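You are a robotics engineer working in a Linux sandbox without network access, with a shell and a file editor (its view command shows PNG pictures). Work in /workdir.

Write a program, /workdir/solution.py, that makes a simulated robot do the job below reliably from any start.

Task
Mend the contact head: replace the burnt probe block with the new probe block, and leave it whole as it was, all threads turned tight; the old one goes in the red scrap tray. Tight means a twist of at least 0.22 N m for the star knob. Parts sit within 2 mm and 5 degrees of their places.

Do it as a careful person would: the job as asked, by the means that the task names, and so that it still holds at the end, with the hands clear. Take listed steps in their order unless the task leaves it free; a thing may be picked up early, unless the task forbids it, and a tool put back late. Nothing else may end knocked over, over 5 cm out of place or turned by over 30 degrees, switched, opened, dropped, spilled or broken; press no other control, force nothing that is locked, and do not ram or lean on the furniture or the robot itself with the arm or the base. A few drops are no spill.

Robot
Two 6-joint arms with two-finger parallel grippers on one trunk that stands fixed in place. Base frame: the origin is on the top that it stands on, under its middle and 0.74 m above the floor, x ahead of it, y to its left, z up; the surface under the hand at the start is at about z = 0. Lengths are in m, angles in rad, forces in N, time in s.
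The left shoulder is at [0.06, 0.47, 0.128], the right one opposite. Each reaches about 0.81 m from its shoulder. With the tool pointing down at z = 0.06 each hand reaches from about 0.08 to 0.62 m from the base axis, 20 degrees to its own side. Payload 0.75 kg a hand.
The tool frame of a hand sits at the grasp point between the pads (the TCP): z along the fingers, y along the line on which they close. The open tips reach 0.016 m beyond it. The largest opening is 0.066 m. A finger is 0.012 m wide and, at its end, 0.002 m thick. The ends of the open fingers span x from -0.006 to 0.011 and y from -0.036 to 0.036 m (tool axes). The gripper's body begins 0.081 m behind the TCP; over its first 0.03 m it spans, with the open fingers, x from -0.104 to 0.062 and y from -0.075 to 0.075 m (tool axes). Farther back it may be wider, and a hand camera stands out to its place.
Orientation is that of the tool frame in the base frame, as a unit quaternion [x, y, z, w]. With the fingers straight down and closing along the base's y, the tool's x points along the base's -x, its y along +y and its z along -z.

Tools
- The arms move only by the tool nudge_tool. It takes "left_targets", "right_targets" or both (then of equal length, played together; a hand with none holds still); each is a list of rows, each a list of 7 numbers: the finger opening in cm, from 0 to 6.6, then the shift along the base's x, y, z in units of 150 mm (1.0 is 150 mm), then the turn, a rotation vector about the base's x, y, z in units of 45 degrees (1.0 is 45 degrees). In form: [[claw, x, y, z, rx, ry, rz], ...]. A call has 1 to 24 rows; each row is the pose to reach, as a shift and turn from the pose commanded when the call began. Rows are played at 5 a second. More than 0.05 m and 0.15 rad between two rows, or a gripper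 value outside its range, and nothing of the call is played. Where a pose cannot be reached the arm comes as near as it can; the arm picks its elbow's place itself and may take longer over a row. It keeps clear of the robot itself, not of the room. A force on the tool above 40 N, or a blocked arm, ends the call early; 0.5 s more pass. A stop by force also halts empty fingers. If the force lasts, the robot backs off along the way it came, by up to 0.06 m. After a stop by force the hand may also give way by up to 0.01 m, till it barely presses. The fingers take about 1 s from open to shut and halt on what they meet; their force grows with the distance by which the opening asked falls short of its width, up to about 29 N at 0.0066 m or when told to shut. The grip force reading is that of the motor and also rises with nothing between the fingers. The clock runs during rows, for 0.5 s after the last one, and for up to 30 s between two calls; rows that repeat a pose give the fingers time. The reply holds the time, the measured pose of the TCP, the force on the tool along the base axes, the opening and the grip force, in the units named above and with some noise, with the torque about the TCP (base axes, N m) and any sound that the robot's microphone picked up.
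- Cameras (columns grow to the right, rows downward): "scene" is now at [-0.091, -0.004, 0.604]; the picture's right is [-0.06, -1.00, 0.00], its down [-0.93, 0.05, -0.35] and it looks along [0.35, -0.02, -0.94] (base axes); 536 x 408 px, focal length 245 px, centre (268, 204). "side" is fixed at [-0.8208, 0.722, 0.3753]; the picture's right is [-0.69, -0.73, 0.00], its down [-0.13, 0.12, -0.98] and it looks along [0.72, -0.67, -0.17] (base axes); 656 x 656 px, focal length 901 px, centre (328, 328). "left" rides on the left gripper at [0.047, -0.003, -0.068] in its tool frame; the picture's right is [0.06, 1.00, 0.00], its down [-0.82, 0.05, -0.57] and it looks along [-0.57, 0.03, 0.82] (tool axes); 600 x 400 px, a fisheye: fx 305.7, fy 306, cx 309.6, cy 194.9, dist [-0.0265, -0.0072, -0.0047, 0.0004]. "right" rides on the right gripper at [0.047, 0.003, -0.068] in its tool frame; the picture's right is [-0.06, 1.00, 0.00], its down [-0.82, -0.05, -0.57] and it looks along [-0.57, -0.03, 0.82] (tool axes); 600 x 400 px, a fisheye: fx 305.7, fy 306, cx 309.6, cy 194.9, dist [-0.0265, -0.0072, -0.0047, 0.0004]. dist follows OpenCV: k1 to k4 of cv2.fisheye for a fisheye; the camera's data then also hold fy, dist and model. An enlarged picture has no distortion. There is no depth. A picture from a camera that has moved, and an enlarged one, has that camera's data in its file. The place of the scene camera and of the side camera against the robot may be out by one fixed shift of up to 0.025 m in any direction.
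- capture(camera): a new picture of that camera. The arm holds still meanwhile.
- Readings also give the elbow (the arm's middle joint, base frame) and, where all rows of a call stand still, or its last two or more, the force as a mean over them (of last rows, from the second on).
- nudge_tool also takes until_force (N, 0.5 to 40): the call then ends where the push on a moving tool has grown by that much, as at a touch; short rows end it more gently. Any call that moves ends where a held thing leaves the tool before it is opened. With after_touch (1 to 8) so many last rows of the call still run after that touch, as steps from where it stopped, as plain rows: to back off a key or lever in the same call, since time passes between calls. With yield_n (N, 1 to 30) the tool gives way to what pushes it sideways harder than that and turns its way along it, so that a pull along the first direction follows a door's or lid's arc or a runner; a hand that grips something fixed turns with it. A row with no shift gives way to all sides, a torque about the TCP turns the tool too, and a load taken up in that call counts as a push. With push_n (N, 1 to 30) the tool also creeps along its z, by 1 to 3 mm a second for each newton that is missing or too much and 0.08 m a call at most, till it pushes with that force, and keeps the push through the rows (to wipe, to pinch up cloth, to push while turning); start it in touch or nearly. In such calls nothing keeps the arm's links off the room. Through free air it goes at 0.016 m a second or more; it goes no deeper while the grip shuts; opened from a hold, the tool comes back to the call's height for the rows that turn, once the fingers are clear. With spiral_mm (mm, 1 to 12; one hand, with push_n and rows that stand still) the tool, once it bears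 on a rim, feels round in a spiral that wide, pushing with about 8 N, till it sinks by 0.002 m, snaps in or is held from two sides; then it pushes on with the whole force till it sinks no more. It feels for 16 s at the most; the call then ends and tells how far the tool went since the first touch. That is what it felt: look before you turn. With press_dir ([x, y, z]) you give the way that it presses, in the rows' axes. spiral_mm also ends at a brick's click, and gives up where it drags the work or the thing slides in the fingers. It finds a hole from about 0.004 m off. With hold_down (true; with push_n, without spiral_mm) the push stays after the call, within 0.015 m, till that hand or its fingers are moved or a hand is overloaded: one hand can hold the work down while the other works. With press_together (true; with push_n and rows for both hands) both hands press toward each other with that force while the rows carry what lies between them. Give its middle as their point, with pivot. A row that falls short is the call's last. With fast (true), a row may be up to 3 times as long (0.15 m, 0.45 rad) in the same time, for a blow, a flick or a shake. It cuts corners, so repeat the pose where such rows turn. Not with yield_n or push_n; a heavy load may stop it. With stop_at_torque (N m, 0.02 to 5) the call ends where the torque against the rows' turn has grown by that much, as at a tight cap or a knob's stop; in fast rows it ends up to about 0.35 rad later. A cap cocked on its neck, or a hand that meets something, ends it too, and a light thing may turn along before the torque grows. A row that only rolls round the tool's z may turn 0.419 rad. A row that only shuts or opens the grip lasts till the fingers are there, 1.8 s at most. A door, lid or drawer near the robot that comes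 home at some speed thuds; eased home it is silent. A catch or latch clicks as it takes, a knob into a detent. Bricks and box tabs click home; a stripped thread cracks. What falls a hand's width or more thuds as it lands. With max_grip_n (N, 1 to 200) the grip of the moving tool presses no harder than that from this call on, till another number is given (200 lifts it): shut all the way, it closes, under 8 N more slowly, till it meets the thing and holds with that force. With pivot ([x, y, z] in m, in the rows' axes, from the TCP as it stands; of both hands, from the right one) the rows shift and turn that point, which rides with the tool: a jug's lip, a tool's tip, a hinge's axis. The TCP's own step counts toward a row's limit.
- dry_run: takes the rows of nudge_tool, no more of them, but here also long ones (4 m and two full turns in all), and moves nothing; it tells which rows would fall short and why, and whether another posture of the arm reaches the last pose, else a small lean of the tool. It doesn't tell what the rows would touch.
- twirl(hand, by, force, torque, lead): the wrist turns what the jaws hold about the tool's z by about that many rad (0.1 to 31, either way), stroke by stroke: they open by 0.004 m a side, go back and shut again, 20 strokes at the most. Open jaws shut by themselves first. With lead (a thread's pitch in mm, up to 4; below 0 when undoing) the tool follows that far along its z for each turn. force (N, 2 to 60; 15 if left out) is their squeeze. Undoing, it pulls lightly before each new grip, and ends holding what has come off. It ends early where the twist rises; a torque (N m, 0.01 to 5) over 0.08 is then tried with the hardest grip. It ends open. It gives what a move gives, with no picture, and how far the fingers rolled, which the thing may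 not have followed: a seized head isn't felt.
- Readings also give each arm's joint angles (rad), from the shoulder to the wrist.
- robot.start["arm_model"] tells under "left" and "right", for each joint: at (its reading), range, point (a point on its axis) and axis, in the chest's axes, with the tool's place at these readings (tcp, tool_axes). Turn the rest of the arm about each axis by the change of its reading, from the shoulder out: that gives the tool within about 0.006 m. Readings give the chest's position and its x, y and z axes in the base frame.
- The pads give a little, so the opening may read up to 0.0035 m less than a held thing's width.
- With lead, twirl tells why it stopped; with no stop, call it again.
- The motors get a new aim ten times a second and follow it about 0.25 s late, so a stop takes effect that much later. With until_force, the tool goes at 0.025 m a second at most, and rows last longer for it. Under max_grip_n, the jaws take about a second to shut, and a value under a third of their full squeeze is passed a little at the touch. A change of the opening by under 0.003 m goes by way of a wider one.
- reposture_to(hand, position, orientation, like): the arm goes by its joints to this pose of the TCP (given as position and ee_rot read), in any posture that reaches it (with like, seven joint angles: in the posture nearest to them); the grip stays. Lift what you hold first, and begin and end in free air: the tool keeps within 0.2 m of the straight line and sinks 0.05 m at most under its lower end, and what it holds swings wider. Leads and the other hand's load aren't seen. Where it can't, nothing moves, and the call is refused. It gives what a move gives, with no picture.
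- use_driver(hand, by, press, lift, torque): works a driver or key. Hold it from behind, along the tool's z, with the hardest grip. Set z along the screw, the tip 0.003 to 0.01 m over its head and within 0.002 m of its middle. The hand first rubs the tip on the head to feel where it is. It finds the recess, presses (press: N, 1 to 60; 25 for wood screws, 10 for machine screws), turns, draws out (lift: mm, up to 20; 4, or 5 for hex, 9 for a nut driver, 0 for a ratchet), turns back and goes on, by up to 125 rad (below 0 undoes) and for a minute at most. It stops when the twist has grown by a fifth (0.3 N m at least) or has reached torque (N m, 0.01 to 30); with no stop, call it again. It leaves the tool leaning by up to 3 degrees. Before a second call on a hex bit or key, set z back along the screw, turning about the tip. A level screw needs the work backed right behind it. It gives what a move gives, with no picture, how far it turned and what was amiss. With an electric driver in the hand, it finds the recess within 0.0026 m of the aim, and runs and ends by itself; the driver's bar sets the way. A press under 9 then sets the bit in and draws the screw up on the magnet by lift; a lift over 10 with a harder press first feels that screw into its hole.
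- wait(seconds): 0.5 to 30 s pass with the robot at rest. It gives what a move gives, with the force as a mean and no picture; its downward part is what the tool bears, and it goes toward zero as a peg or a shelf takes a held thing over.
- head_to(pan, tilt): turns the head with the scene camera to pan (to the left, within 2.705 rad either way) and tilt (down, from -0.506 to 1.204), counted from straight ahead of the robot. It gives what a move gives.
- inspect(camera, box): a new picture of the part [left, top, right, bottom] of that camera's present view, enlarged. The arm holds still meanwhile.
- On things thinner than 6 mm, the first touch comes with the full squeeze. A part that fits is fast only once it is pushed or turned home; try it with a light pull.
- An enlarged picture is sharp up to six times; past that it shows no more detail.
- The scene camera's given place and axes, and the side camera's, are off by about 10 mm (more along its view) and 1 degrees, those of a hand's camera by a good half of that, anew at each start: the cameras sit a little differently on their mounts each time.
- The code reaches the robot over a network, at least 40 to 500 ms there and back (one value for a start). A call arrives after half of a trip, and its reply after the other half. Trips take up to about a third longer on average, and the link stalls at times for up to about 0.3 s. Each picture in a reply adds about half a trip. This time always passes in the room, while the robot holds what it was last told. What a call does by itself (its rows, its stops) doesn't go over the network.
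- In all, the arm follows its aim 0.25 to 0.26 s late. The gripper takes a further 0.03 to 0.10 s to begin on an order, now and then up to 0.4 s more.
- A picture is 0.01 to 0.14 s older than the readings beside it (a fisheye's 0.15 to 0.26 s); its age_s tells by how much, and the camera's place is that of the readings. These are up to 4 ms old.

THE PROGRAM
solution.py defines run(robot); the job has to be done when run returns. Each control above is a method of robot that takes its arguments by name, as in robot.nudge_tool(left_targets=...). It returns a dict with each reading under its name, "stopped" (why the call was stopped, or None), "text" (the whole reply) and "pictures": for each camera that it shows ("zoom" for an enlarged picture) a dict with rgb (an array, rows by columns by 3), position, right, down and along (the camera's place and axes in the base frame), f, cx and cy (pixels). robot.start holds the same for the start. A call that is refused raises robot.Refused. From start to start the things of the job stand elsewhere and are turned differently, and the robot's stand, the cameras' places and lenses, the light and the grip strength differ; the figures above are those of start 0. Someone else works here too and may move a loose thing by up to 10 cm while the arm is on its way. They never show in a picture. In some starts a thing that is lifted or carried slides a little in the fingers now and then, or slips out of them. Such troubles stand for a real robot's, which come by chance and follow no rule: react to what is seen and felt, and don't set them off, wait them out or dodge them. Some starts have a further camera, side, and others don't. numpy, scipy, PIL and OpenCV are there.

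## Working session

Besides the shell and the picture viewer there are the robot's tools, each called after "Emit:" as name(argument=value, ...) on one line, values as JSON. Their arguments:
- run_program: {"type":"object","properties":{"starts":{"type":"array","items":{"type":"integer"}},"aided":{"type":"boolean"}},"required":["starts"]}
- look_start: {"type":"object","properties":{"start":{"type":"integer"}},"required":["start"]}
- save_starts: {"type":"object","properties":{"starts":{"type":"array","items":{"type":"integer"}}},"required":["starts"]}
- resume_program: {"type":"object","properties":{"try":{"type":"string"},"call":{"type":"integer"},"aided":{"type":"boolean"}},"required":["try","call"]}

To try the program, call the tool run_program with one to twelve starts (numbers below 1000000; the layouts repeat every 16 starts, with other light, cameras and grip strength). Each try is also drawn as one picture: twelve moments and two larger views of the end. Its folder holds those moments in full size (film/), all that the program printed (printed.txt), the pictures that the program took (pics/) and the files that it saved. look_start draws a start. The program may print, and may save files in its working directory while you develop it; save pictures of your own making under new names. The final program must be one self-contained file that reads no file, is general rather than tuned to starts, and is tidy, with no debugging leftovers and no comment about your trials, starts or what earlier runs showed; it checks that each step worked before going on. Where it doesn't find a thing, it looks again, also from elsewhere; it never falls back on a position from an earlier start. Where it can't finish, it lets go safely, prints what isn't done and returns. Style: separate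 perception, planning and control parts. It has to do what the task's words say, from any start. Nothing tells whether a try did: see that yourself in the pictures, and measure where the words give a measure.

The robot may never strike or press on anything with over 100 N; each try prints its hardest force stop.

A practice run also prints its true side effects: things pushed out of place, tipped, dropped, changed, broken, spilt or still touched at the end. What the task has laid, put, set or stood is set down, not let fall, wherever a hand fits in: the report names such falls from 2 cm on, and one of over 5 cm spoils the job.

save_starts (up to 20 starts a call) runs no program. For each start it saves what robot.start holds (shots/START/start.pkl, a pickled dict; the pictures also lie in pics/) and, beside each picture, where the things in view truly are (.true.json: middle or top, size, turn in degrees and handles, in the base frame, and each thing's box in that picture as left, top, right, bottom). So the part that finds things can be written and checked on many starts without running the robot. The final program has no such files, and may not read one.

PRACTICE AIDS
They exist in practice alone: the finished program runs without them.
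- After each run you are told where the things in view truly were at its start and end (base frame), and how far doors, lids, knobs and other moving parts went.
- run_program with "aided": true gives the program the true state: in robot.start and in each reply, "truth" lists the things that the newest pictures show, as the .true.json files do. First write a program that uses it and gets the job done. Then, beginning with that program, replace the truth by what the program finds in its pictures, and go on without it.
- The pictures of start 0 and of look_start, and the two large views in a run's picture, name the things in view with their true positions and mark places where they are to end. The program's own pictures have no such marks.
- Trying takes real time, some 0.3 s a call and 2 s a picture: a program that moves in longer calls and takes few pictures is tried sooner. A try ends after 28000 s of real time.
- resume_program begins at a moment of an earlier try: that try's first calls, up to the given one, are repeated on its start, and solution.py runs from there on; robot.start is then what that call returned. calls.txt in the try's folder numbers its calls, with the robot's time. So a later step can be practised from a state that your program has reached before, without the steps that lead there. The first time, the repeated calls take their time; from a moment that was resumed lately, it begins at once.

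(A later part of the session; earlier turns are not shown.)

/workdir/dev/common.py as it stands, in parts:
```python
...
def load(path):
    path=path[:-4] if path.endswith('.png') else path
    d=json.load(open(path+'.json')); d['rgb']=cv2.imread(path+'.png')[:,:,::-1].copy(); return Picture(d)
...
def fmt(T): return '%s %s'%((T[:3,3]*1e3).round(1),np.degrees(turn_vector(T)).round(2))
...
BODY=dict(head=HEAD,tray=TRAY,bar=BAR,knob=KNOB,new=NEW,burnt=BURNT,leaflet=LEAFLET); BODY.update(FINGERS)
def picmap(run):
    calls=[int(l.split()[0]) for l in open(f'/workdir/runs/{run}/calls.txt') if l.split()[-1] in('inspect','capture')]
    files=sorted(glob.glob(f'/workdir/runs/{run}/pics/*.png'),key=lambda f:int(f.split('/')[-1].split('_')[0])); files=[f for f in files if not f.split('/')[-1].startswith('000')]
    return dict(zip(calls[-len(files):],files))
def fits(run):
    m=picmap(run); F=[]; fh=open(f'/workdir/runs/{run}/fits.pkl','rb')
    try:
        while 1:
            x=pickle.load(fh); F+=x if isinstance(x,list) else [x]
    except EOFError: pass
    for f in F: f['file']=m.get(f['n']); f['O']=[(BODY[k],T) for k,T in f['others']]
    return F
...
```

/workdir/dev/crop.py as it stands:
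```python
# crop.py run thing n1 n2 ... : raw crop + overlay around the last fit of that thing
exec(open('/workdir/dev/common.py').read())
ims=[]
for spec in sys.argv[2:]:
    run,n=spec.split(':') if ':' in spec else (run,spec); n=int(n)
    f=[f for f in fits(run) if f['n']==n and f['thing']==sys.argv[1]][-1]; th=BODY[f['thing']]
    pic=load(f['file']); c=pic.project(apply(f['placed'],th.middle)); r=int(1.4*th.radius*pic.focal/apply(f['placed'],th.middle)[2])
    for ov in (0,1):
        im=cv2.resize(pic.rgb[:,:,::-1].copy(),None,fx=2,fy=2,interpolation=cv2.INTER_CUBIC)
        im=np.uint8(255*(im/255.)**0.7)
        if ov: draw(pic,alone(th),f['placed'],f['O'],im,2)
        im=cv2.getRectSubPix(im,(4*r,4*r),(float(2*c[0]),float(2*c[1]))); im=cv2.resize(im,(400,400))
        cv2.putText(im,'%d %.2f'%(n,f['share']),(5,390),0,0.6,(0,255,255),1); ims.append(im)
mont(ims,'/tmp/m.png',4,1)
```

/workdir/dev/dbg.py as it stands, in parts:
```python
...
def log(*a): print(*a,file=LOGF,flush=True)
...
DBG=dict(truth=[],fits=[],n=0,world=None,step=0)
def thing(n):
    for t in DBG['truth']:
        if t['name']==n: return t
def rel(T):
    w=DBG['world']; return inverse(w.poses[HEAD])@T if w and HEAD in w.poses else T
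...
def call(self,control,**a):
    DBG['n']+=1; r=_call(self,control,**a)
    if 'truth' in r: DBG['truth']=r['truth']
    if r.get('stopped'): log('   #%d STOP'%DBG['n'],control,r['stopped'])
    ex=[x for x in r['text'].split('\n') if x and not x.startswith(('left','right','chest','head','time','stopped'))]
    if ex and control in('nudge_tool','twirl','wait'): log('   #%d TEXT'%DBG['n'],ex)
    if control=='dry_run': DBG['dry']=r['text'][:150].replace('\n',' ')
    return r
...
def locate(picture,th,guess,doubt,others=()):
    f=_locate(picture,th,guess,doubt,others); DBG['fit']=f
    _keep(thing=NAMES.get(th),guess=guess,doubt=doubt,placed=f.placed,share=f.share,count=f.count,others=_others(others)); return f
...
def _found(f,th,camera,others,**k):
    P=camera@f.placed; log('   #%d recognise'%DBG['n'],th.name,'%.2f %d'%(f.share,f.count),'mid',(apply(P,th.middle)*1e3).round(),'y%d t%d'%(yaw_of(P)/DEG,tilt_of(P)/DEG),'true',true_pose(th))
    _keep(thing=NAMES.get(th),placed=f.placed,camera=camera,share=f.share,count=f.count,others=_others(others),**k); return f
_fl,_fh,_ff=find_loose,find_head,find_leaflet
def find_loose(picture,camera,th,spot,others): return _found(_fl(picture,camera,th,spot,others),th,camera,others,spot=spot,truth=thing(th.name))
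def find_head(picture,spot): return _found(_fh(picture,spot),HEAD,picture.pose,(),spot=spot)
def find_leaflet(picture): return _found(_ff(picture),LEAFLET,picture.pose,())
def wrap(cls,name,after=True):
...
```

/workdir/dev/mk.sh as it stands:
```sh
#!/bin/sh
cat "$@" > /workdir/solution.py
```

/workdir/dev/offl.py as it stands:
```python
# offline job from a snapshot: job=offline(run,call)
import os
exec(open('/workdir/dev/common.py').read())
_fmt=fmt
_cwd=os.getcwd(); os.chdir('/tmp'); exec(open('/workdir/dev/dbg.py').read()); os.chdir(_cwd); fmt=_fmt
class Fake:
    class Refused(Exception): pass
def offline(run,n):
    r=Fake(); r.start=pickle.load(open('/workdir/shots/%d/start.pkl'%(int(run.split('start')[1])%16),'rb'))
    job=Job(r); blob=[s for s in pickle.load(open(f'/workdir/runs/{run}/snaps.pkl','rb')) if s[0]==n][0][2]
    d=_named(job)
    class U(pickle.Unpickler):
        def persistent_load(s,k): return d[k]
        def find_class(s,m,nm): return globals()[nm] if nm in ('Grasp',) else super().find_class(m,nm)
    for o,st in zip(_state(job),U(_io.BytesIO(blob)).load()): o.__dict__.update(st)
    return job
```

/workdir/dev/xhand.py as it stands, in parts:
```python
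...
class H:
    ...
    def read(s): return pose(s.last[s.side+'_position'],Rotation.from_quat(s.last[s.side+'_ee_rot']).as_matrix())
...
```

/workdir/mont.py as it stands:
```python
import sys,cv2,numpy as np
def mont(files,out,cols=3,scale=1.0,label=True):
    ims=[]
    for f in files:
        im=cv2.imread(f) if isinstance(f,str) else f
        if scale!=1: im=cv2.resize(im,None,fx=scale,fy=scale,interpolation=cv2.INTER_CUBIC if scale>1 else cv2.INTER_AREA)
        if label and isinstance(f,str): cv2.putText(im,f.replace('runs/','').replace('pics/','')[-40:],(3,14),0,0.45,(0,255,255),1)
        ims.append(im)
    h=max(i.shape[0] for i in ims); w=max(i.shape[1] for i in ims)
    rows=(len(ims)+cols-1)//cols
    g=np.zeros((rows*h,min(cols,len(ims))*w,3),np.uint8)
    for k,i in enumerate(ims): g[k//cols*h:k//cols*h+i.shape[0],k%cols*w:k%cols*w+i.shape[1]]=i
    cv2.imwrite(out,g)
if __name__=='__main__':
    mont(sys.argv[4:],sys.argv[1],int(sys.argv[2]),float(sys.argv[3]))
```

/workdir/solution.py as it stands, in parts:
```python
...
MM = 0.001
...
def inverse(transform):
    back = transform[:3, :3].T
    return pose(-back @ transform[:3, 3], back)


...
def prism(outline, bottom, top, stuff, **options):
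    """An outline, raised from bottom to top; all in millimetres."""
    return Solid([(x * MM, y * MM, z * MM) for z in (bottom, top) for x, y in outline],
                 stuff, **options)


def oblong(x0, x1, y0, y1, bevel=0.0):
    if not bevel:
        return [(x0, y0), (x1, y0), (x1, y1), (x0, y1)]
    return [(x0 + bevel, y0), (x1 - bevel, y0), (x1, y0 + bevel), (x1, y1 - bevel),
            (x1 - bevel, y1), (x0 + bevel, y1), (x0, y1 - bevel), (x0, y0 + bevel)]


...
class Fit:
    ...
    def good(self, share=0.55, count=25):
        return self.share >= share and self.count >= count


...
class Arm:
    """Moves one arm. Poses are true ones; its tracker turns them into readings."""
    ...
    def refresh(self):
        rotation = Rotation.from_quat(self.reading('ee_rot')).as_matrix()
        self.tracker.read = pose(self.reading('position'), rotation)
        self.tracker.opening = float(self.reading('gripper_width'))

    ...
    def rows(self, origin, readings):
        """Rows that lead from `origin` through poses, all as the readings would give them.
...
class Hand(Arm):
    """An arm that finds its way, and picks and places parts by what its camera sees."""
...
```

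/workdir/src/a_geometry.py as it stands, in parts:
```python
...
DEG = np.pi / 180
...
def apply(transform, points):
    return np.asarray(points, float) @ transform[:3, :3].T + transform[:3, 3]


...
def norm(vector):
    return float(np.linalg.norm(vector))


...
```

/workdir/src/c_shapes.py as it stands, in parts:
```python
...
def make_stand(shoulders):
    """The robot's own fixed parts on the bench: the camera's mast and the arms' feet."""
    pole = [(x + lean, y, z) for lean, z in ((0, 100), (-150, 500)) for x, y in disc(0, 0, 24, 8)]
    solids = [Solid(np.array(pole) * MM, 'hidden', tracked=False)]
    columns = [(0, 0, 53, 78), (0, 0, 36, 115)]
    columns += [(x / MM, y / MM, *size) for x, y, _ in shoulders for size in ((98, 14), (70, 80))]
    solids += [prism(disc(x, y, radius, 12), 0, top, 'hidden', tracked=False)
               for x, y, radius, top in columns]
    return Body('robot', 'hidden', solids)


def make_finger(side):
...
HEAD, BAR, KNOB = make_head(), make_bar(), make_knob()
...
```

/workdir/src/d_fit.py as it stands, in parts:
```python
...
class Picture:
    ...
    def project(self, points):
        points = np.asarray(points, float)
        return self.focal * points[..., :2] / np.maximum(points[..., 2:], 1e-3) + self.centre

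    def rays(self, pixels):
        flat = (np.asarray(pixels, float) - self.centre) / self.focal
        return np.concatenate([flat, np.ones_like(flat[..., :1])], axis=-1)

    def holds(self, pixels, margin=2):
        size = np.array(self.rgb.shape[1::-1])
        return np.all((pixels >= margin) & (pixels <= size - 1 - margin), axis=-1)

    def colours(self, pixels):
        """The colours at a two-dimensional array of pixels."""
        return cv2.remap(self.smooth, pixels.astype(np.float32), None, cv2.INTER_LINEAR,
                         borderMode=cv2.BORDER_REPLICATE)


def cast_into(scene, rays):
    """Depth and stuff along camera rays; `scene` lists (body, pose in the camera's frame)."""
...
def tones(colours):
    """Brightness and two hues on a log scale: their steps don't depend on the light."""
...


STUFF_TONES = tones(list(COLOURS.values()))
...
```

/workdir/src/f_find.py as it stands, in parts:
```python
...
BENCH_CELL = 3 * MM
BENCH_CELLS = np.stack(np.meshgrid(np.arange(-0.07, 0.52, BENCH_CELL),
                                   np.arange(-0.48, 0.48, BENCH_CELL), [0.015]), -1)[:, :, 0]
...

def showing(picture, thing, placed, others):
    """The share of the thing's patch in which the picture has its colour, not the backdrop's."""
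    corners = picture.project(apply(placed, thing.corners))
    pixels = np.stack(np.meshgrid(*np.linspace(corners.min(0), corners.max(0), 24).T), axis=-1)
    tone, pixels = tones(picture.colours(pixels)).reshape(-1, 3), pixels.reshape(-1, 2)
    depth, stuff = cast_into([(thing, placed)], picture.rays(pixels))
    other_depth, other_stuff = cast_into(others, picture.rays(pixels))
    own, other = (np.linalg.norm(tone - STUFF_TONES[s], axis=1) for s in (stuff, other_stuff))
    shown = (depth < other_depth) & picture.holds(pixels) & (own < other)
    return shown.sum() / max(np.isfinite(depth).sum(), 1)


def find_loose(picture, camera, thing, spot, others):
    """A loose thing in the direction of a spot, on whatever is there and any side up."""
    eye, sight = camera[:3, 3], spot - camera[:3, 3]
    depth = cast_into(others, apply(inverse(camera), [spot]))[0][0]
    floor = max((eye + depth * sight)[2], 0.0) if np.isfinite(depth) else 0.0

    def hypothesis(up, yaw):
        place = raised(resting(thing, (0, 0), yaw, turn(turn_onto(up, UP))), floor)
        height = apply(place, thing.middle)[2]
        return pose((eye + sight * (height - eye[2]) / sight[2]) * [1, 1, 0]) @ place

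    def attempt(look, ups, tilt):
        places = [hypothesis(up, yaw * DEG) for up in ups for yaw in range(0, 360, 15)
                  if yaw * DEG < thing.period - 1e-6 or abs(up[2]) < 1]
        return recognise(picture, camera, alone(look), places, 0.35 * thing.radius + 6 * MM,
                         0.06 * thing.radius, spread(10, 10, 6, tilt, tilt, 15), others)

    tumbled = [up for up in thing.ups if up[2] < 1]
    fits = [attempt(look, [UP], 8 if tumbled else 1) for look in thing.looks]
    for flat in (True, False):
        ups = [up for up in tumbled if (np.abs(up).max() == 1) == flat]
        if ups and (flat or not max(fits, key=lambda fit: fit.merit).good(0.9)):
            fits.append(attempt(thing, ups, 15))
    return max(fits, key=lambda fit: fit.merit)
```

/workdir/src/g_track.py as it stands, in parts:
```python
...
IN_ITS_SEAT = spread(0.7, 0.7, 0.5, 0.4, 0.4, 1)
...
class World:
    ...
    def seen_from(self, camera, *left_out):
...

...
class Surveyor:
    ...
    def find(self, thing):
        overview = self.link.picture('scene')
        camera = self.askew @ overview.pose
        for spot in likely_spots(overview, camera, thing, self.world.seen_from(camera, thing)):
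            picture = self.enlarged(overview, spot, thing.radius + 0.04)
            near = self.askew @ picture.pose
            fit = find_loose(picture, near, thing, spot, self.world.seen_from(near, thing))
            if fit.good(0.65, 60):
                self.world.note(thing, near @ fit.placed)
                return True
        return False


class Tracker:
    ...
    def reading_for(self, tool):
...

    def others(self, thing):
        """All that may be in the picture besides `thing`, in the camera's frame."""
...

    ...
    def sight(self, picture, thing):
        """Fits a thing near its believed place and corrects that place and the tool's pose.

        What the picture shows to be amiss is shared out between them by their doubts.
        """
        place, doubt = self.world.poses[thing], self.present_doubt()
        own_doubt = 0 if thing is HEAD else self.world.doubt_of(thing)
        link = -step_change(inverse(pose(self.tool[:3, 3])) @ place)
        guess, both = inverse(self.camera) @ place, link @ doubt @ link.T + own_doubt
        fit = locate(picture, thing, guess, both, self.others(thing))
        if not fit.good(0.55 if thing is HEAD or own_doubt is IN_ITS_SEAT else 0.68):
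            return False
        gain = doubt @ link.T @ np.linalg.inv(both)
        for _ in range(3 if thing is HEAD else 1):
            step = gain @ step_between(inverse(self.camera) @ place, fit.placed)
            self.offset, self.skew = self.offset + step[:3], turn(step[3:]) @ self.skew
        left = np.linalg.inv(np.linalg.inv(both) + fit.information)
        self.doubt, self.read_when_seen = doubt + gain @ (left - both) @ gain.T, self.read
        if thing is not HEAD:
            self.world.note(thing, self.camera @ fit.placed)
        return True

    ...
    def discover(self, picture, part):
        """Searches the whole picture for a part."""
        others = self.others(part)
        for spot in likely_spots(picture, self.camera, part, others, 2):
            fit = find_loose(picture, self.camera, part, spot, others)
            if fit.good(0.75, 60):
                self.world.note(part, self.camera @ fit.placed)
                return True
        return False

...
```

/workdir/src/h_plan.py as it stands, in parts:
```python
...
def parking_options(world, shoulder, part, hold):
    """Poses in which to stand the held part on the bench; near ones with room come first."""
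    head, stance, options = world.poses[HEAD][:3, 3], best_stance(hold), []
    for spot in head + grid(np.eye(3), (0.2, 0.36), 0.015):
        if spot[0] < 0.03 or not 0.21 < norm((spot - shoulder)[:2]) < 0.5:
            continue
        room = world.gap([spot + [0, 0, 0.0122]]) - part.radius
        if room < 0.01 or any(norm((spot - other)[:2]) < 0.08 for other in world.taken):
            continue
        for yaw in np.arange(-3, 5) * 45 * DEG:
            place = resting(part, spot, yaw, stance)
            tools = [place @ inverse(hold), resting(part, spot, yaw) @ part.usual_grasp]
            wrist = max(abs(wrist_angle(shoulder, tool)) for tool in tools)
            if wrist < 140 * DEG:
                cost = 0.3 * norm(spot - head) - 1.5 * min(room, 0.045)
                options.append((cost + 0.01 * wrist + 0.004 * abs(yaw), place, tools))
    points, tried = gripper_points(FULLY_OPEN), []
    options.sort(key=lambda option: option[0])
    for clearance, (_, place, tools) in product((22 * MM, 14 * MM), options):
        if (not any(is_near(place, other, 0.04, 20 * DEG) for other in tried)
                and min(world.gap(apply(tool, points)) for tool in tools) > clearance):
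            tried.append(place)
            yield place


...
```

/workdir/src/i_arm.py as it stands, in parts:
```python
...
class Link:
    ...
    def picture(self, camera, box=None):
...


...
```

View /tmp/m.png

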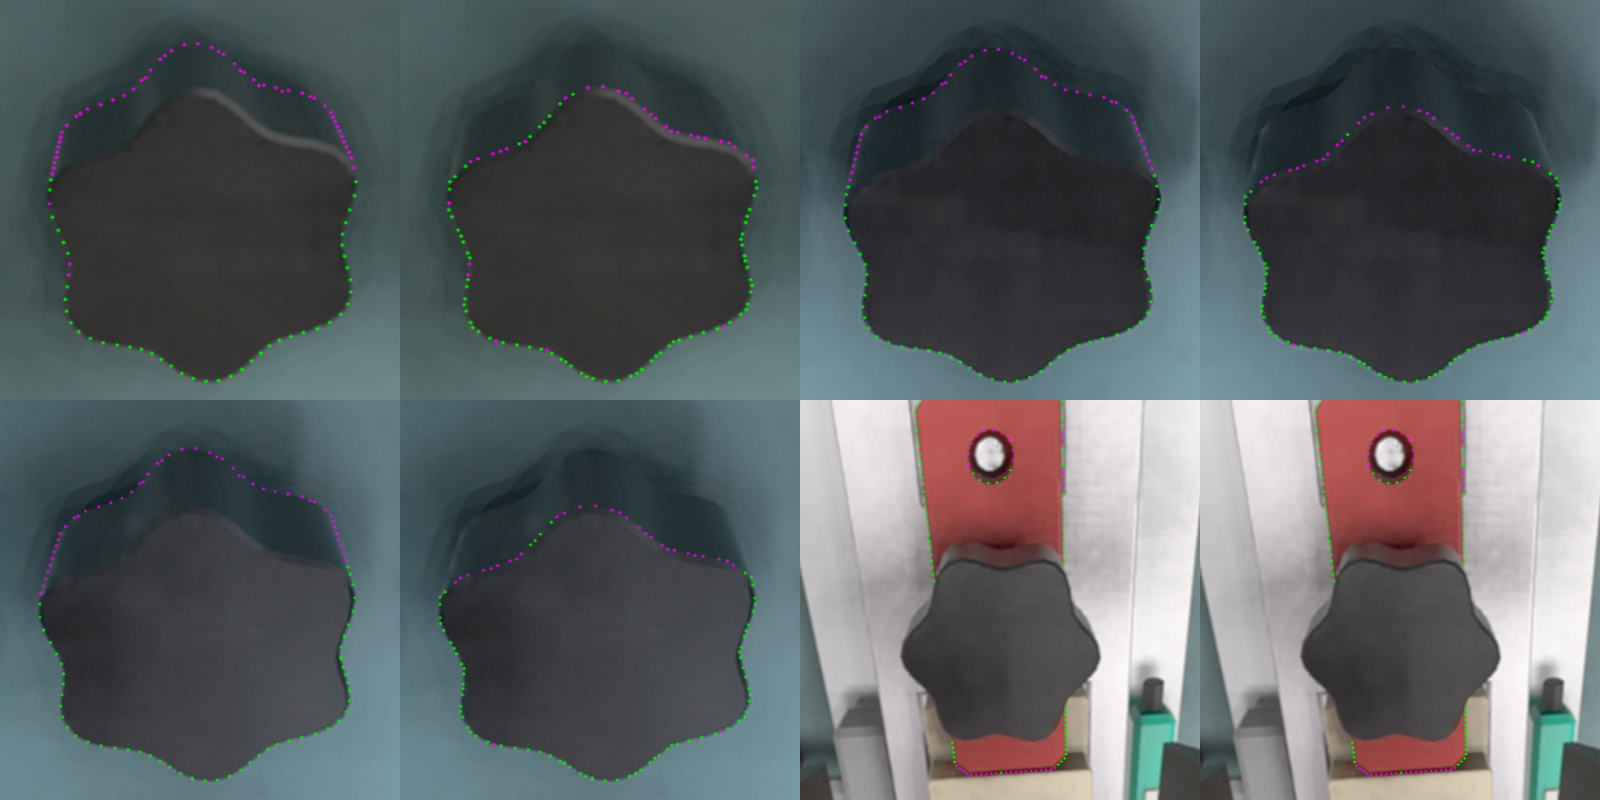

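```bash
cd /workdir; python3 - <<'EOF'
p='/workdir/src/f_find.py'; s=open(p).read()
a=s.index('def showing('); b=s.index('def find_loose(')
s=s[:a]+s[b:]
open(p,'w').write(s)
p='/workdir/src/e_search.py'; s=open(p).read()
s+='''

def colour_match(picture, thing, placed, others):
    """In what share of the thing's patch the picture has its colours and not the backdrop's.

    Gives 0 if too little of the thing would be in view.
    """
    corners = picture.project(apply(placed, thing.corners))
    pixels = np.stack(np.meshgrid(*np.linspace(corners.min(0), corners.max(0), 24).T), axis=-1)
    tone, pixels = tones(picture.colours(pixels)).reshape(-1, 3), pixels.reshape(-1, 2)
    depth, stuff = cast_into([(thing, placed)], picture.rays(pixels))
    other_depth, other_stuff = cast_into(others, picture.rays(pixels))
    own, other = (np.linalg.norm(tone - STUFF_TONES[s], axis=1) for s in (stuff, other_stuff))
    shown = (depth < other_depth) & picture.holds(pixels)
    return (own < other)[shown].mean() if shown.sum() > 0.2 * np.isfinite(depth).sum() else 0.0
'''
open(p,'w').write(s)
EOF
cat > /tmp/t.py <<'EOF'
exec(open('/workdir/dev/common.py').read())
R={}
for run in sys.argv[1:]:
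    for f in fits(run):
        if f['thing'] not in('head','leaflet') and f['count']>0:
            pic=load(f['file']); th=BODY[f['thing']]; O=f['O']
            m=colour_match(pic,th,f['placed'],O)
            kind='rec' if 'truth' in f else 'load' if abs(np.sqrt(np.linalg.eigvalsh(f['doubt'][3:,3:])[2])-8*DEG)<1e-4 and np.sqrt(np.linalg.eigvalsh(f['doubt'][3:,3:])[0])>1.49*DEG else 'sight'
            if kind=='rec' and run=='018_start11' and f['n']>400: continue
            R.setdefault((f['thing'],kind),[]).append((round(f['share']+m,2),round(f['share'],2),round(m,2),run[4:],f['n']))
for k,v in R.items():
    v.sort(); print(k,len(v),*[' '.join(map(str,x))+';' for x in v[:4]])
EOF
python3 /tmp/t.py 018_start{0,6,7,8,9,10,11,12,13,14,15,27} 017_start{1,11}
```

```text
('tray', 'rec') 14 1.96 0.99 0.97 start13 9; 1.96 0.99 0.97 start7 9; 1.96 0.99 0.97 start9 9; 1.96 1.0 0.96 start11 9;
('new', 'rec') 17 1.76 0.9 0.86 start8 334; 1.89 0.92 0.98 start1 11; 1.91 0.95 0.96 start12 11; 1.92 0.93 0.99 start11 297;
('knob', 'sight') 365 0.31 0.31 0.0 start11 541; 0.34 0.33 0.01 start11 443; 1.67 0.67 1.0 start6 433; 1.67 0.67 1.0 start6 447;
('knob', 'load') 91 0.53 0.24 0.29 start11 546; 0.72 0.54 0.18 start11 436; 1.57 0.83 0.75 start27 187; 1.59 0.83 0.76 start10 180;
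('bar', 'sight') 120 1.65 0.73 0.92 start8 657; 1.67 0.74 0.93 start9 629; 1.7 0.77 0.93 start6 682; 1.7 0.77 0.94 start12 631;
('bar', 'load') 93 1.72 0.9 0.82 start13 234; 1.74 0.79 0.95 start0 222; 1.75 0.81 0.94 start14 219; 1.75 0.86 0.89 start9 216;
('burnt', 'sight') 56 1.71 0.72 1.0 start12 266; 1.79 0.8 1.0 start9 259; 1.81 0.81 1.0 start13 274; 1.82 0.82 1.0 start8 325;
('burnt', 'load') 28 1.84 0.88 0.97 start12 282; 1.89 0.9 0.99 start7 272; 1.89 0.92 0.97 start11 256; 1.89 0.92 0.97 start11 263;
('tray', 'sight') 14 1.79 0.84 0.95 start27 296; 1.95 0.95 1.0 start13 294; 1.98 0.98 1.0 start1 276; 1.99 0.99 1.0 start11 263;
('new', 'sight') 76 1.07 0.8 0.27 start13 667; 1.23 0.89 0.35 start27 647; 1.36 0.56 0.8 start11 297; 1.38 0.9 0.47 start13 372;
('new', 'load') 72 1.44 0.82 0.63 start13 356; 1.46 0.87 0.58 start13 365; 1.52 0.85 0.67 start13 352; 1.56 0.78 0.78 start27 361;
('knob', 'rec') 3 1.72 0.72 1.0 start6 447; 1.76 0.76 1.0 start6 433; 1.86 0.86 0.99 start6 455;
```

```bash
cd /workdir; python3 - <<'EOF'
p='/workdir/src/e_search.py'; s=open(p).read()
s+='''

def convinces(picture, thing, fit, others):
    """Whether a fit has most of its edges, or else many of them and also its colours."""
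    return fit.good(0.8) or (fit.good()
                             and fit.share + colour_match(picture, thing, fit.placed, others) > 1.5)
'''
open(p,'w').write(s)
p='/workdir/src/g_track.py'; s=open(p).read()
s=s.replace('''            fit = find_loose(picture, near, thing, spot, self.world.seen_from(near, thing))
            if fit.good(0.65, 60):
''','''            others = self.world.seen_from(near, thing)
            fit = find_loose(picture, near, thing, spot, others)
            if fit.count > 60 and convinces(picture, thing, fit, others):
''')
s=s.replace('''        fit = locate(picture, thing, guess, both, self.others(thing))
        if not fit.good(0.55 if thing is HEAD or own_doubt is IN_ITS_SEAT else 0.68):
            return False
''','''        others, stays_put = self.others(thing), thing is HEAD or own_doubt is IN_ITS_SEAT
        fit = locate(picture, thing, guess, both, others)
        if not (fit.good() if stays_put else convinces(picture, thing, fit, others)):
            return False
''')
s=s.replace('''            if fit.good(0.75, 60):
''','''            if fit.count > 60 and convinces(picture, part, fit, others):
''')
open(p,'w').write(s)
p='/workdir/src/c_shapes.py'; s=open(p).read()
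s=s.replace('''               for x, y, radius, top in columns]
''','''               for x, y, radius, top in columns]
    solids += [prism(oblong(x - 200, x, y - 58, y + 58), 0, 60, 'hidden', tracked=False)
               for x, y, _ in np.array(shoulders) / MM]
''')
open(p,'w').write(s)
p='/workdir/src/h_plan.py'; s=open(p).read()
s=s.replace('''                cost = 0.3 * norm(spot - head) - 1.5 * min(room, 0.045)
''','''                cost = 0.3 * norm(spot - head) - 1.5 * min(room, 0.045) - 0.3 * min(spot[0], 0.12)
''')
s=s.replace('''    """Poses in which to stand the held part on the bench; near ones with room come first."""''','''    """Poses in which to stand the held part: near the head, with room, away from the edge."""''')
open(p,'w').write(s)
p='/workdir/dev/dbg.py'; s=open(p).read()
s=s.replace("def find_loose(picture,camera,th,spot,others): return _found(_fl(picture,camera,th,spot,others),th,camera,others,spot=spot,truth=thing(th.name))",
"""def find_loose(picture,camera,th,spot,others):
    f=_fl(picture,camera,th,spot,others); log('   #%d match %.2f'%(DBG['n'],f.count and colour_match(picture,th,f.placed,others)),convinces(picture,th,f,others))
    return _found(f,th,camera,others,spot=spot,truth=thing(th.name))""")
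open(p,'w').write(s)
EOF
cat > dev/drop.py <<'EOF'

# ---- dev only: lets parts fall on the way, to practise the recovery
DROP=dict(rng=None,seen=set(),armed=False,P=0.6)
_travel2=Hand.travel
def travel(self,goal):
    if DROP['rng'] is None: DROP['rng']=np.random.default_rng(int(abs(self.link.robot.start['left_position'][0])*1e5)+SEED)
    key=(self.load and self.load.name,DBG['step'])
    if self.load and key not in DROP['seen']:
        DROP['seen'].add(key); DROP['armed']=DROP['rng'].random()<DROP['P']
    try: return _travel2(self,goal)
    finally: DROP['armed']=False
Hand.travel=travel
_follow2=Arm.follow
def follow(self,poses,**o):
    if DROP['armed'] and self.load and norm((poses[-1]-self.tool)[:2,3])>0.04:
        DROP['armed']=False; poses=poses[:18]; k=int(DROP['rng'].integers(0,len(poses))); poses=poses[:k+3]; poses=poses+[poses[-1]]*(k+9-len(poses))
        origin=self.tracker.read; rows=self.rows(origin,[self.tracker.reading_for(p) for p in poses[:24]])
        for r in rows[k:k+3]: r[0]=min(self.held_width*100+1.2,6.6)
        log('#%d DROP'%DBG['n'],self.load.name,'at',fmt(rel(poses[k]@self.tracker.hold)))
        reply=self.link.call('nudge_tool',**{f'{self.side}_targets':rows}); self.refresh(); self.aim=self.tracker.read[:3,:3]
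        return reply['stopped']
    return _follow2(self,poses,**o)
Arm.follow=follow
SEED=0
EOF
dev/mk.sh src/*.py dev/dbg.py dev/drop.py; (cd /tmp; python3 -c "exec(open('/workdir/solution.py').read())"); awk 'length>100{print FILENAME": "FNR}' src/*.py
cat > /tmp/t.py <<'EOF'
exec(open('/workdir/dev/common.py').read())
st=make_stand([np.array([0.06,s*0.47,0.128]) for s in(1,-1)])
f=[f for f in fits('018_start11') if f['n']==424][0]
m=picmap('018_start11'); pic=load(m[423]); A=f['camera']@inverse(load(m[424]).pose); cam=A@pic.pose
px=np.stack(np.meshgrid(np.arange(pic.rgb.shape[1]),np.arange(pic.rgb.shape[0])),-1)
d,_=cast_into([(st,inverse(cam))],pic.rays(px.reshape(-1,2))); M=np.isfinite(d).reshape(px.shape[:2]).astype(np.uint8)
im=pic.rgb[:,:,::-1].copy(); cv2.drawContours(im,cv2.findContours(M,cv2.RETR_LIST,cv2.CHAIN_APPROX_NONE)[0],-1,(0,255,255),1)
for y in np.arange(-0.5,0.51,0.1):
    for x in (-0.1,-0.07,0,0.5): cv2.circle(im,tuple(int(v) for v in pic.project(apply(inverse(cam),[x,y,0]))),1,(0,0,255),-1)
cv2.imwrite('/tmp/m.png',cv2.resize(im,None,fx=2,fy=2))
EOF
python3 /tmp/t.py
```

```text
(no output)
```

View /tmp/m.png

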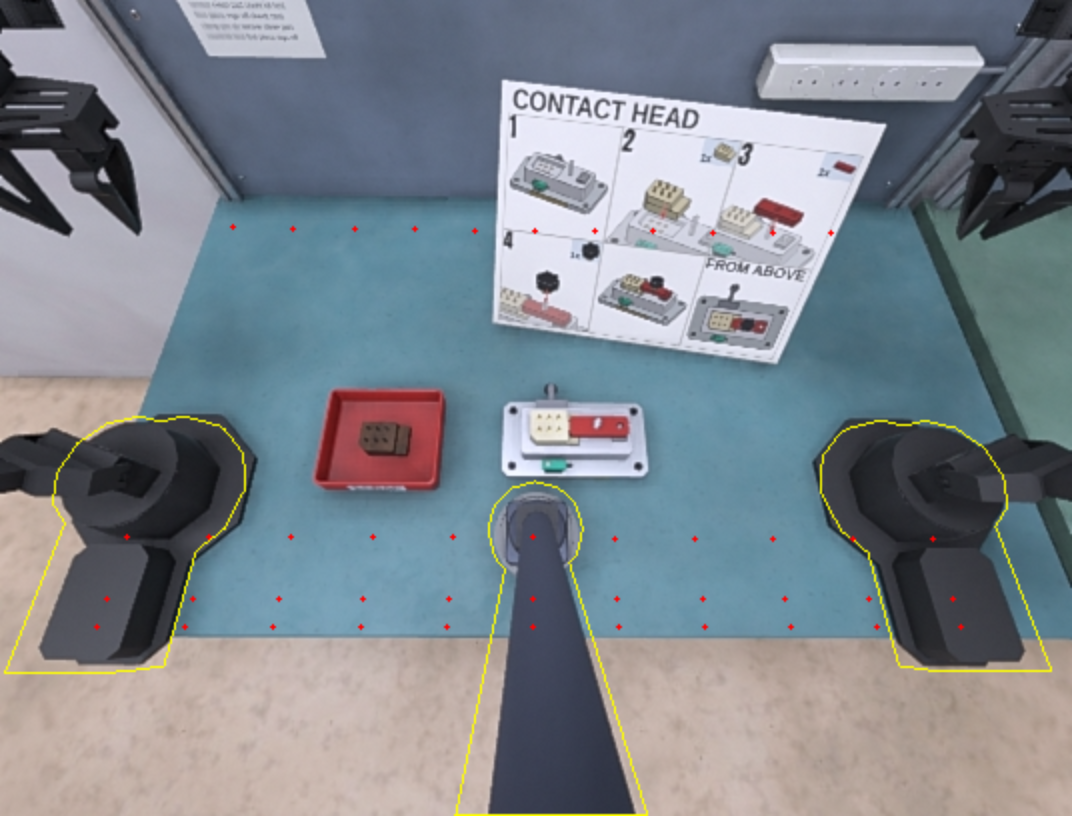

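```bash
cd /workdir; sed -i 's/((98, 14), (70, 80))/((105, 14), (70, 80))/; s/y - 58, y + 58/y - 64, y + 64/' src/c_shapes.py; sed -i 's/np.arange(-0.07, 0.52, BENCH_CELL)/np.arange(-0.1, 0.52, BENCH_CELL)/' src/f_find.py; dev/mk.sh src/*.py dev/dbg.py dev/drop.py
```

```text
(no output)
```

Emit:
run_program(starts=[16,17,18,19,20,21,22,23,24,25,26,28], aided=true)

```text
start 16: the program ran to its end; ended at 1030 s after 896 calls; force stops 0; side effects: none; picture: runs/019_start16/film.png
truly, at the start (base frame, m): new probe block middle [0.03, -0.282, 0.017], turned -54.0 degrees; clamp bar middle [0.18, -0.077, 0.054], turned -90.0 degrees; star knob middle [0.18, -0.074, 0.073], turned -90.0 degrees; burnt probe block middle [0.18, -0.022, 0.051], turned -90.0 degrees; scrap tray top [0.175, 0.2, 0.004], turned -90.0 degrees; leaflet middle [0.424, -0.088, 0.133], turned -80.0 degrees; red scrap tray middle [0.175, 0.2, 0.018], turned -90.0 degrees
truly, at the end (base frame, m): new probe block middle [0.18, -0.022, 0.051], turned -90.0 degrees; clamp bar middle [0.18, -0.077, 0.054], turned -90.0 degrees; star knob middle [0.18, -0.074, 0.072], turned 112.0 degrees; burnt probe block middle [0.177, 0.208, 0.021], turned -78.0 degrees; scrap tray top [0.176, 0.206, 0.004], turned -88.0 degrees; red scrap tray middle [0.176, 0.206, 0.018], turned -88.0 degrees; leaflet middle [0.424, -0.088, 0.133], turned -80.0 degrees
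the star knob slipped out of the fingers
the burnt probe block slipped out of the fingers
the new probe block slipped out of the fingers
the new probe block slipped out of the fingers
the clamp bar is not where it was
the clamp bar slipped out of the fingers
the clamp bar slipped out of the fingers
the star knob is tight at about 0.42 N m
the contact head is mended

start 17: the program ran to its end; ended at 1010 s after 901 calls; force stops 1, the hardest at 48 N; side effects: none; picture: runs/019_start17/film.png
truly, at the start (base frame, m): new probe block middle [0.116, -0.343, 0.017], turned 132.0 degrees; clamp bar middle [0.13, -0.077, 0.054], turned -90.0 degrees; star knob middle [0.13, -0.074, 0.073], turned -90.0 degrees; burnt probe block middle [0.13, -0.022, 0.051], turned -90.0 degrees; scrap tray top [0.125, 0.2, 0.004], turned -90.0 degrees; leaflet middle [0.406, 0.054, 0.133], turned -95.0 degrees; red scrap tray middle [0.125, 0.2, 0.018], turned -90.0 degrees
truly, at the end (base frame, m): new probe block middle [0.13, -0.022, 0.051], turned -90.0 degrees; clamp bar middle [0.13, -0.077, 0.054], turned -90.0 degrees; star knob middle [0.13, -0.074, 0.072], turned 169.0 degrees; burnt probe block middle [0.127, 0.2, 0.021], turned -89.0 degrees; scrap tray top [0.125, 0.2, 0.004], turned -90.0 degrees; red scrap tray middle [0.125, 0.2, 0.018], turned -90.0 degrees; leaflet middle [0.406, 0.054, 0.133], turned -95.0 degrees
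the clamp bar slipped out of the fingers
the fingers did not get round the new probe block
the fingers did not get round the new probe block
the fingers did not get round the new probe block
the right arm was stopped: stopped in row 16 (right hand): the force on the tool passed its limit at 48 N (the readings are from after the stop); the commanded pose is now the measured one
the new probe block slipped out of the fingers
the star knob is not where it was
the star knob is tight at about 0.49 N m
the contact head is mended

start 18: the program ran to its end; ended at 1804 s after 410 calls; force stops 0; side effects: none; picture: runs/019_start18/film.png
truly, at the start (base frame, m): new probe block middle [0.269, -0.108, 0.017], turned 34.0 degrees; clamp bar middle [0.18, -0.077, 0.054], turned -90.0 degrees; star knob middle [0.18, -0.074, 0.073], turned -90.0 degrees; burnt probe block middle [0.18, -0.022, 0.051], turned -90.0 degrees; scrap tray top [0.175, 0.2, 0.004], turned -90.0 degrees; leaflet middle [0.449, 0.044, 0.133], turned -85.0 degrees; red scrap tray middle [0.175, 0.2, 0.018], turned -90.0 degrees
truly, at the end (base frame, m): new probe block middle [0.269, -0.108, 0.017], turned 34.0 degrees; clamp bar middle [0.18, -0.077, 0.054], turned -90.0 degrees; star knob middle [0.018, -0.352, 0.013], turned -148.0 degrees; burnt probe block middle [0.18, -0.022, 0.051], turned -90.0 degrees; scrap tray top [0.175, 0.2, 0.004], turned -90.0 degrees; red scrap tray middle [0.175, 0.2, 0.018], turned -90.0 degrees
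the star knob slipped out of the fingers
the star knob was not found
the star knob was not found
the star knob was not found
the star knob was not found
the star knob was not found
the star knob was not found
the star knob was not found
not done: take off the star knob; take off the clamp bar; put the burnt probe block in the tray; seat the new probe block; put on the clamp bar; screw on the star knob; check the head

start 19: the program ran to its end; ended at 1930 s after 431 calls; force stops 0; side effects: none; picture: runs/019_start19/film.png
truly, at the start (base frame, m): new probe block middle [0.068, -0.131, 0.017], turned -171.0 degrees; clamp bar middle [0.13, -0.027, 0.054], turned -90.0 degrees; star knob middle [0.13, -0.024, 0.073], turned -90.0 degrees; burnt probe block middle [0.13, 0.028, 0.051], turned -90.0 degrees; scrap tray top [0.125, 0.25, 0.004], turned -90.0 degrees; leaflet middle [0.346, -0.005, 0.133], turned -86.0 degrees; red scrap tray middle [0.125, 0.25, 0.018], turned -90.0 degrees
truly, at the end (base frame, m): new probe block middle [0.068, -0.131, 0.017], turned -171.0 degrees; clamp bar middle [0.13, -0.027, 0.054], turned -90.0 degrees; star knob middle [0.275, -0.546, 0.013], turned -155.0 degrees; burnt probe block middle [0.13, 0.028, 0.051], turned -90.0 degrees; scrap tray top [0.125, 0.25, 0.004], turned -90.0 degrees; red scrap tray middle [0.125, 0.25, 0.018], turned -90.0 degrees; leaflet middle [0.346, -0.005, 0.133], turned -86.0 degrees
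the star knob slipped out of the fingers
the star knob was not found
the star knob was not found
the star knob was not found
the star knob was not found
the star knob was not found
the star knob was not found
the star knob was not found
not done: take off the star knob; take off the clamp bar; put the burnt probe block in the tray; seat the new probe block; put on the clamp bar; screw on the star knob; check the head

start 20: the program ran to its end; ended at 1334 s after 539 calls; force stops 0; side effects: none; picture: runs/019_start20/film.png
truly, at the start (base frame, m): new probe block middle [0.154, -0.125, 0.017], turned 175.0 degrees; clamp bar middle [0.18, -0.027, 0.054], turned -90.0 degrees; star knob middle [0.18, -0.024, 0.073], turned -90.0 degrees; burnt probe block middle [0.18, 0.028, 0.051], turned -90.0 degrees; scrap tray top [0.175, 0.25, 0.004], turned -90.0 degrees; leaflet middle [0.501, -0.021, 0.133], turned -96.0 degrees; red scrap tray middle [0.175, 0.25, 0.018], turned -90.0 degrees
truly, at the end (base frame, m): new probe block middle [0.051, -0.049, 0.03], turned 107.0 degrees; clamp bar middle [0.271, -0.063, 0.006], turned -87.0 degrees; star knob middle [0.243, -0.013, 0.02], turned 91.0 degrees; burnt probe block middle [0.177, 0.25, 0.021], turned -88.0 degrees; scrap tray top [0.175, 0.25, 0.004], turned -90.0 degrees; red scrap tray middle [0.175, 0.25, 0.018], turned -90.0 degrees
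the star knob slipped out of the fingers
the clamp bar slipped out of the fingers
the new probe block slipped out of the fingers
the new probe block was not found
the new probe block was not found
the new probe block was not found
the new probe block was not found
the new probe block was not found
the new probe block was not found
the new probe block was not found
not done: seat the new probe block; put on the clamp bar; screw on the star knob; check the head

start 21: the program ran to its end; ended at 1044 s after 895 calls; force stops 0; side effects: ch burnt was dropped, not set down; picture: runs/019_start21/film.png
truly, at the start (base frame, m): new probe block middle [0.163, -0.257, 0.017], turned -5.0 degrees; clamp bar middle [0.18, -0.077, 0.054], turned -90.0 degrees; star knob middle [0.18, -0.074, 0.073], turned -90.0 degrees; burnt probe block middle [0.18, -0.022, 0.051], turned -90.0 degrees; scrap tray top [0.175, 0.2, 0.004], turned -90.0 degrees; leaflet middle [0.47, -0.019, 0.133], turned -94.0 degrees; red scrap tray middle [0.175, 0.2, 0.018], turned -90.0 degrees
truly, at the end (base frame, m): new probe block middle [0.18, -0.022, 0.051], turned -90.0 degrees; clamp bar middle [0.18, -0.077, 0.054], turned -90.0 degrees; star knob middle [0.18, -0.074, 0.072], turned -11.0 degrees; burnt probe block middle [0.202, 0.227, 0.024], turned 67.0 degrees; scrap tray top [0.175, 0.2, 0.004], turned -90.0 degrees; red scrap tray middle [0.175, 0.2, 0.018], turned -90.0 degrees
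the star knob slipped out of the fingers
the clamp bar slipped out of the fingers
the burnt probe block slipped out of the fingers
the new probe block slipped out of the fingers
the star knob is tight at about 0.51 N m
the contact head is mended

start 22: the program ran to its end; ended at 1189 s after 960 calls; force stops 0; side effects: none; picture: runs/019_start22/film.png
truly, at the start (base frame, m): new probe block middle [0.304, -0.006, 0.017], turned -11.0 degrees; clamp bar middle [0.18, -0.077, 0.054], turned -90.0 degrees; star knob middle [0.18, -0.074, 0.073], turned -90.0 degrees; burnt probe block middle [0.18, -0.022, 0.051], turned -90.0 degrees; scrap tray top [0.175, 0.2, 0.004], turned -90.0 degrees; leaflet middle [0.484, -0.122, 0.133], turned -87.0 degrees; red scrap tray middle [0.175, 0.2, 0.018], turned -90.0 degrees
truly, at the end (base frame, m): new probe block middle [0.18, -0.022, 0.051], turned -90.0 degrees; clamp bar middle [0.18, -0.077, 0.054], turned -90.0 degrees; star knob middle [0.18, -0.074, 0.072], turned -8.0 degrees; burnt probe block middle [0.177, 0.202, 0.021], turned -89.0 degrees; scrap tray top [0.175, 0.2, 0.004], turned -90.0 degrees; red scrap tray middle [0.175, 0.2, 0.018], turned -90.0 degrees; leaflet middle [0.484, -0.122, 0.133], turned -88.0 degrees
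the clamp bar slipped out of the fingers
the new probe block slipped out of the fingers
the clamp bar slipped out of the fingers
the star knob slipped out of the fingers
no way was found to grip the star knob
the star knob is tight at about 0.47 N m
the contact head is mended

start 23: the program ran to its end; ended at 942 s after 740 calls; force stops 0; side effects: none; picture: runs/019_start23/film.png
truly, at the start (base frame, m): new probe block middle [0.055, -0.232, 0.017], turned -66.0 degrees; clamp bar middle [0.18, -0.077, 0.054], turned -90.0 degrees; star knob middle [0.18, -0.074, 0.073], turned -90.0 degrees; burnt probe block middle [0.18, -0.022, 0.051], turned -90.0 degrees; scrap tray top [0.175, 0.2, 0.004], turned -90.0 degrees; leaflet middle [0.45, -0.127, 0.133], turned -77.0 degrees; red scrap tray middle [0.175, 0.2, 0.018], turned -90.0 degrees
truly, at the end (base frame, m): new probe block middle [0.18, -0.022, 0.051], turned -90.0 degrees; clamp bar middle [0.18, -0.077, 0.054], turned -90.0 degrees; star knob middle [0.18, -0.074, 0.072], turned -5.0 degrees; burnt probe block middle [0.176, 0.197, 0.021], turned -90.0 degrees; scrap tray top [0.175, 0.2, 0.004], turned -90.0 degrees; red scrap tray middle [0.175, 0.2, 0.018], turned -90.0 degrees; leaflet middle [0.45, -0.127, 0.133], turned -77.0 degrees
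the star knob slipped out of the fingers
the burnt probe block slipped out of the fingers
the burnt probe block is not where it was
the new probe block slipped out of the fingers
the star knob is tight at about 0.42 N m
the contact head is mended

start 24: the program ran to its end; ended at 726 s after 260 calls; force stops 0; side effects: none; picture: runs/019_start24/film.png
truly, at the start (base frame, m): new probe block middle [0.103, -0.296, 0.017], turned -143.0 degrees; clamp bar middle [0.18, -0.077, 0.054], turned -90.0 degrees; star knob middle [0.18, -0.074, 0.073], turned -90.0 degrees; burnt probe block middle [0.18, -0.022, 0.051], turned -90.0 degrees; scrap tray top [0.175, 0.2, 0.004], turned -90.0 degrees; leaflet middle [0.475, -0.08, 0.133], turned -83.0 degrees; red scrap tray middle [0.175, 0.2, 0.018], turned -90.0 degrees
truly, at the end (base frame, m): new probe block middle [0.103, -0.296, 0.017], turned -143.0 degrees; clamp bar middle [0.18, -0.077, 0.054], turned -90.0 degrees; star knob middle [0.18, -0.074, 0.08], turned 137.0 degrees; burnt probe block middle [0.18, -0.022, 0.051], turned -90.0 degrees; scrap tray top [0.175, 0.2, 0.004], turned -90.0 degrees; red scrap tray middle [0.175, 0.2, 0.018], turned -90.0 degrees; leaflet middle [0.475, -0.08, 0.133], turned -83.0 degrees
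the star knob slipped out of the fingers
the star knob is not where it was
the star knob is not where it was
the star knob is not where it was
the star knob is not where it was
the star knob is not where it was
the star knob is not where it was
the star knob is not where it was
not done: take off the star knob; take off the clamp bar; put the burnt probe block in the tray; seat the new probe block; put on the clamp bar; screw on the star knob; check the head

start 25: the program ran to its end; ended at 900 s after 773 calls; force stops 0; side effects: none; picture: runs/019_start25/film.png
truly, at the start (base frame, m): new probe block middle [0.066, -0.182, 0.017], turned 173.0 degrees; clamp bar middle [0.18, -0.077, 0.054], turned -90.0 degrees; star knob middle [0.18, -0.074, 0.073], turned -90.0 degrees; burnt probe block middle [0.18, -0.022, 0.051], turned -90.0 degrees; scrap tray top [0.175, 0.2, 0.004], turned -90.0 degrees; leaflet middle [0.424, -0.177, 0.133], turned -96.0 degrees; red scrap tray middle [0.175, 0.2, 0.018], turned -90.0 degrees
truly, at the end (base frame, m): new probe block middle [0.18, -0.022, 0.051], turned -90.0 degrees; clamp bar middle [0.18, -0.077, 0.054], turned -90.0 degrees; star knob middle [0.18, -0.074, 0.072], turned -130.0 degrees; burnt probe block middle [0.177, 0.199, 0.021], turned -177.0 degrees; scrap tray top [0.175, 0.2, 0.004], turned -90.0 degrees; leaflet middle [0.425, -0.177, 0.133], turned -96.0 degrees; red scrap tray middle [0.175, 0.2, 0.018], turned -90.0 degrees
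the star knob slipped out of the fingers
the clamp bar slipped out of the fingers
the burnt probe block slipped out of the fingers
the burnt probe block is not where it was
the clamp bar slipped out of the fingers
the fingers did not get round the star knob
the star knob is tight at about 0.50 N m
the contact head is mended

start 26: the program ran to its end; ended at 920 s after 873 calls; force stops 0; side effects: none; picture: runs/019_start26/film.png
truly, at the start (base frame, m): new probe block middle [0.25, -0.272, 0.017], turned 161.0 degrees; clamp bar middle [0.18, -0.077, 0.054], turned -90.0 degrees; star knob middle [0.18, -0.074, 0.073], turned -90.0 degrees; burnt probe block middle [0.18, -0.022, 0.051], turned -90.0 degrees; scrap tray top [0.175, 0.2, 0.004], turned -90.0 degrees; leaflet middle [0.416, 0.048, 0.133], turned -88.0 degrees; red scrap tray middle [0.175, 0.2, 0.018], turned -90.0 degrees
truly, at the end (base frame, m): new probe block middle [0.18, -0.022, 0.051], turned -90.0 degrees; clamp bar middle [0.18, -0.077, 0.054], turned -90.0 degrees; star knob middle [0.18, -0.074, 0.072], turned 117.0 degrees; burnt probe block middle [0.175, 0.199, 0.021], turned -113.0 degrees; scrap tray top [0.175, 0.2, 0.004], turned -90.0 degrees; red scrap tray middle [0.175, 0.2, 0.018], turned -90.0 degrees; leaflet middle [0.416, 0.048, 0.133], turned -88.0 degrees
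the burnt probe block slipped out of the fingers
the new probe block is not where it was
the new probe block slipped out of the fingers
the star knob is tight at about 0.44 N m
the contact head is mended

start 28: the program ran to its end; ended at 1202 s after 745 calls; force stops 0; side effects: none; picture: runs/019_start28/film.png
truly, at the start (base frame, m): new probe block middle [0.092, -0.225, 0.017], turned -25.0 degrees; clamp bar middle [0.18, -0.077, 0.054], turned -90.0 degrees; star knob middle [0.18, -0.074, 0.073], turned -90.0 degrees; burnt probe block middle [0.18, -0.022, 0.051], turned -90.0 degrees; scrap tray top [0.175, 0.2, 0.004], turned -90.0 degrees; leaflet middle [0.487, -0.09, 0.133], turned -84.0 degrees; red scrap tray middle [0.175, 0.2, 0.018], turned -90.0 degrees
truly, at the end (base frame, m): new probe block middle [0.18, -0.022, 0.051], turned -90.0 degrees; clamp bar middle [0.18, -0.077, 0.054], turned -90.0 degrees; star knob middle [0.18, -0.074, 0.072], turned 113.0 degrees; burnt probe block middle [0.176, 0.196, 0.021], turned -89.0 degrees; scrap tray top [0.175, 0.2, 0.004], turned -90.0 degrees; red scrap tray middle [0.175, 0.2, 0.018], turned -90.0 degrees; leaflet middle [0.487, -0.09, 0.133], turned -84.0 degrees
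the star knob slipped out of the fingers
the clamp bar slipped out of the fingers
no way was found to grip the new probe block
the clamp bar slipped out of the fingers
no way was found to grip the clamp bar
no way was found to grip the clamp bar
no way was found to grip the clamp bar
the star knob is not where it was
the star knob is tight at about 0.46 N m
the contact head is mended
```

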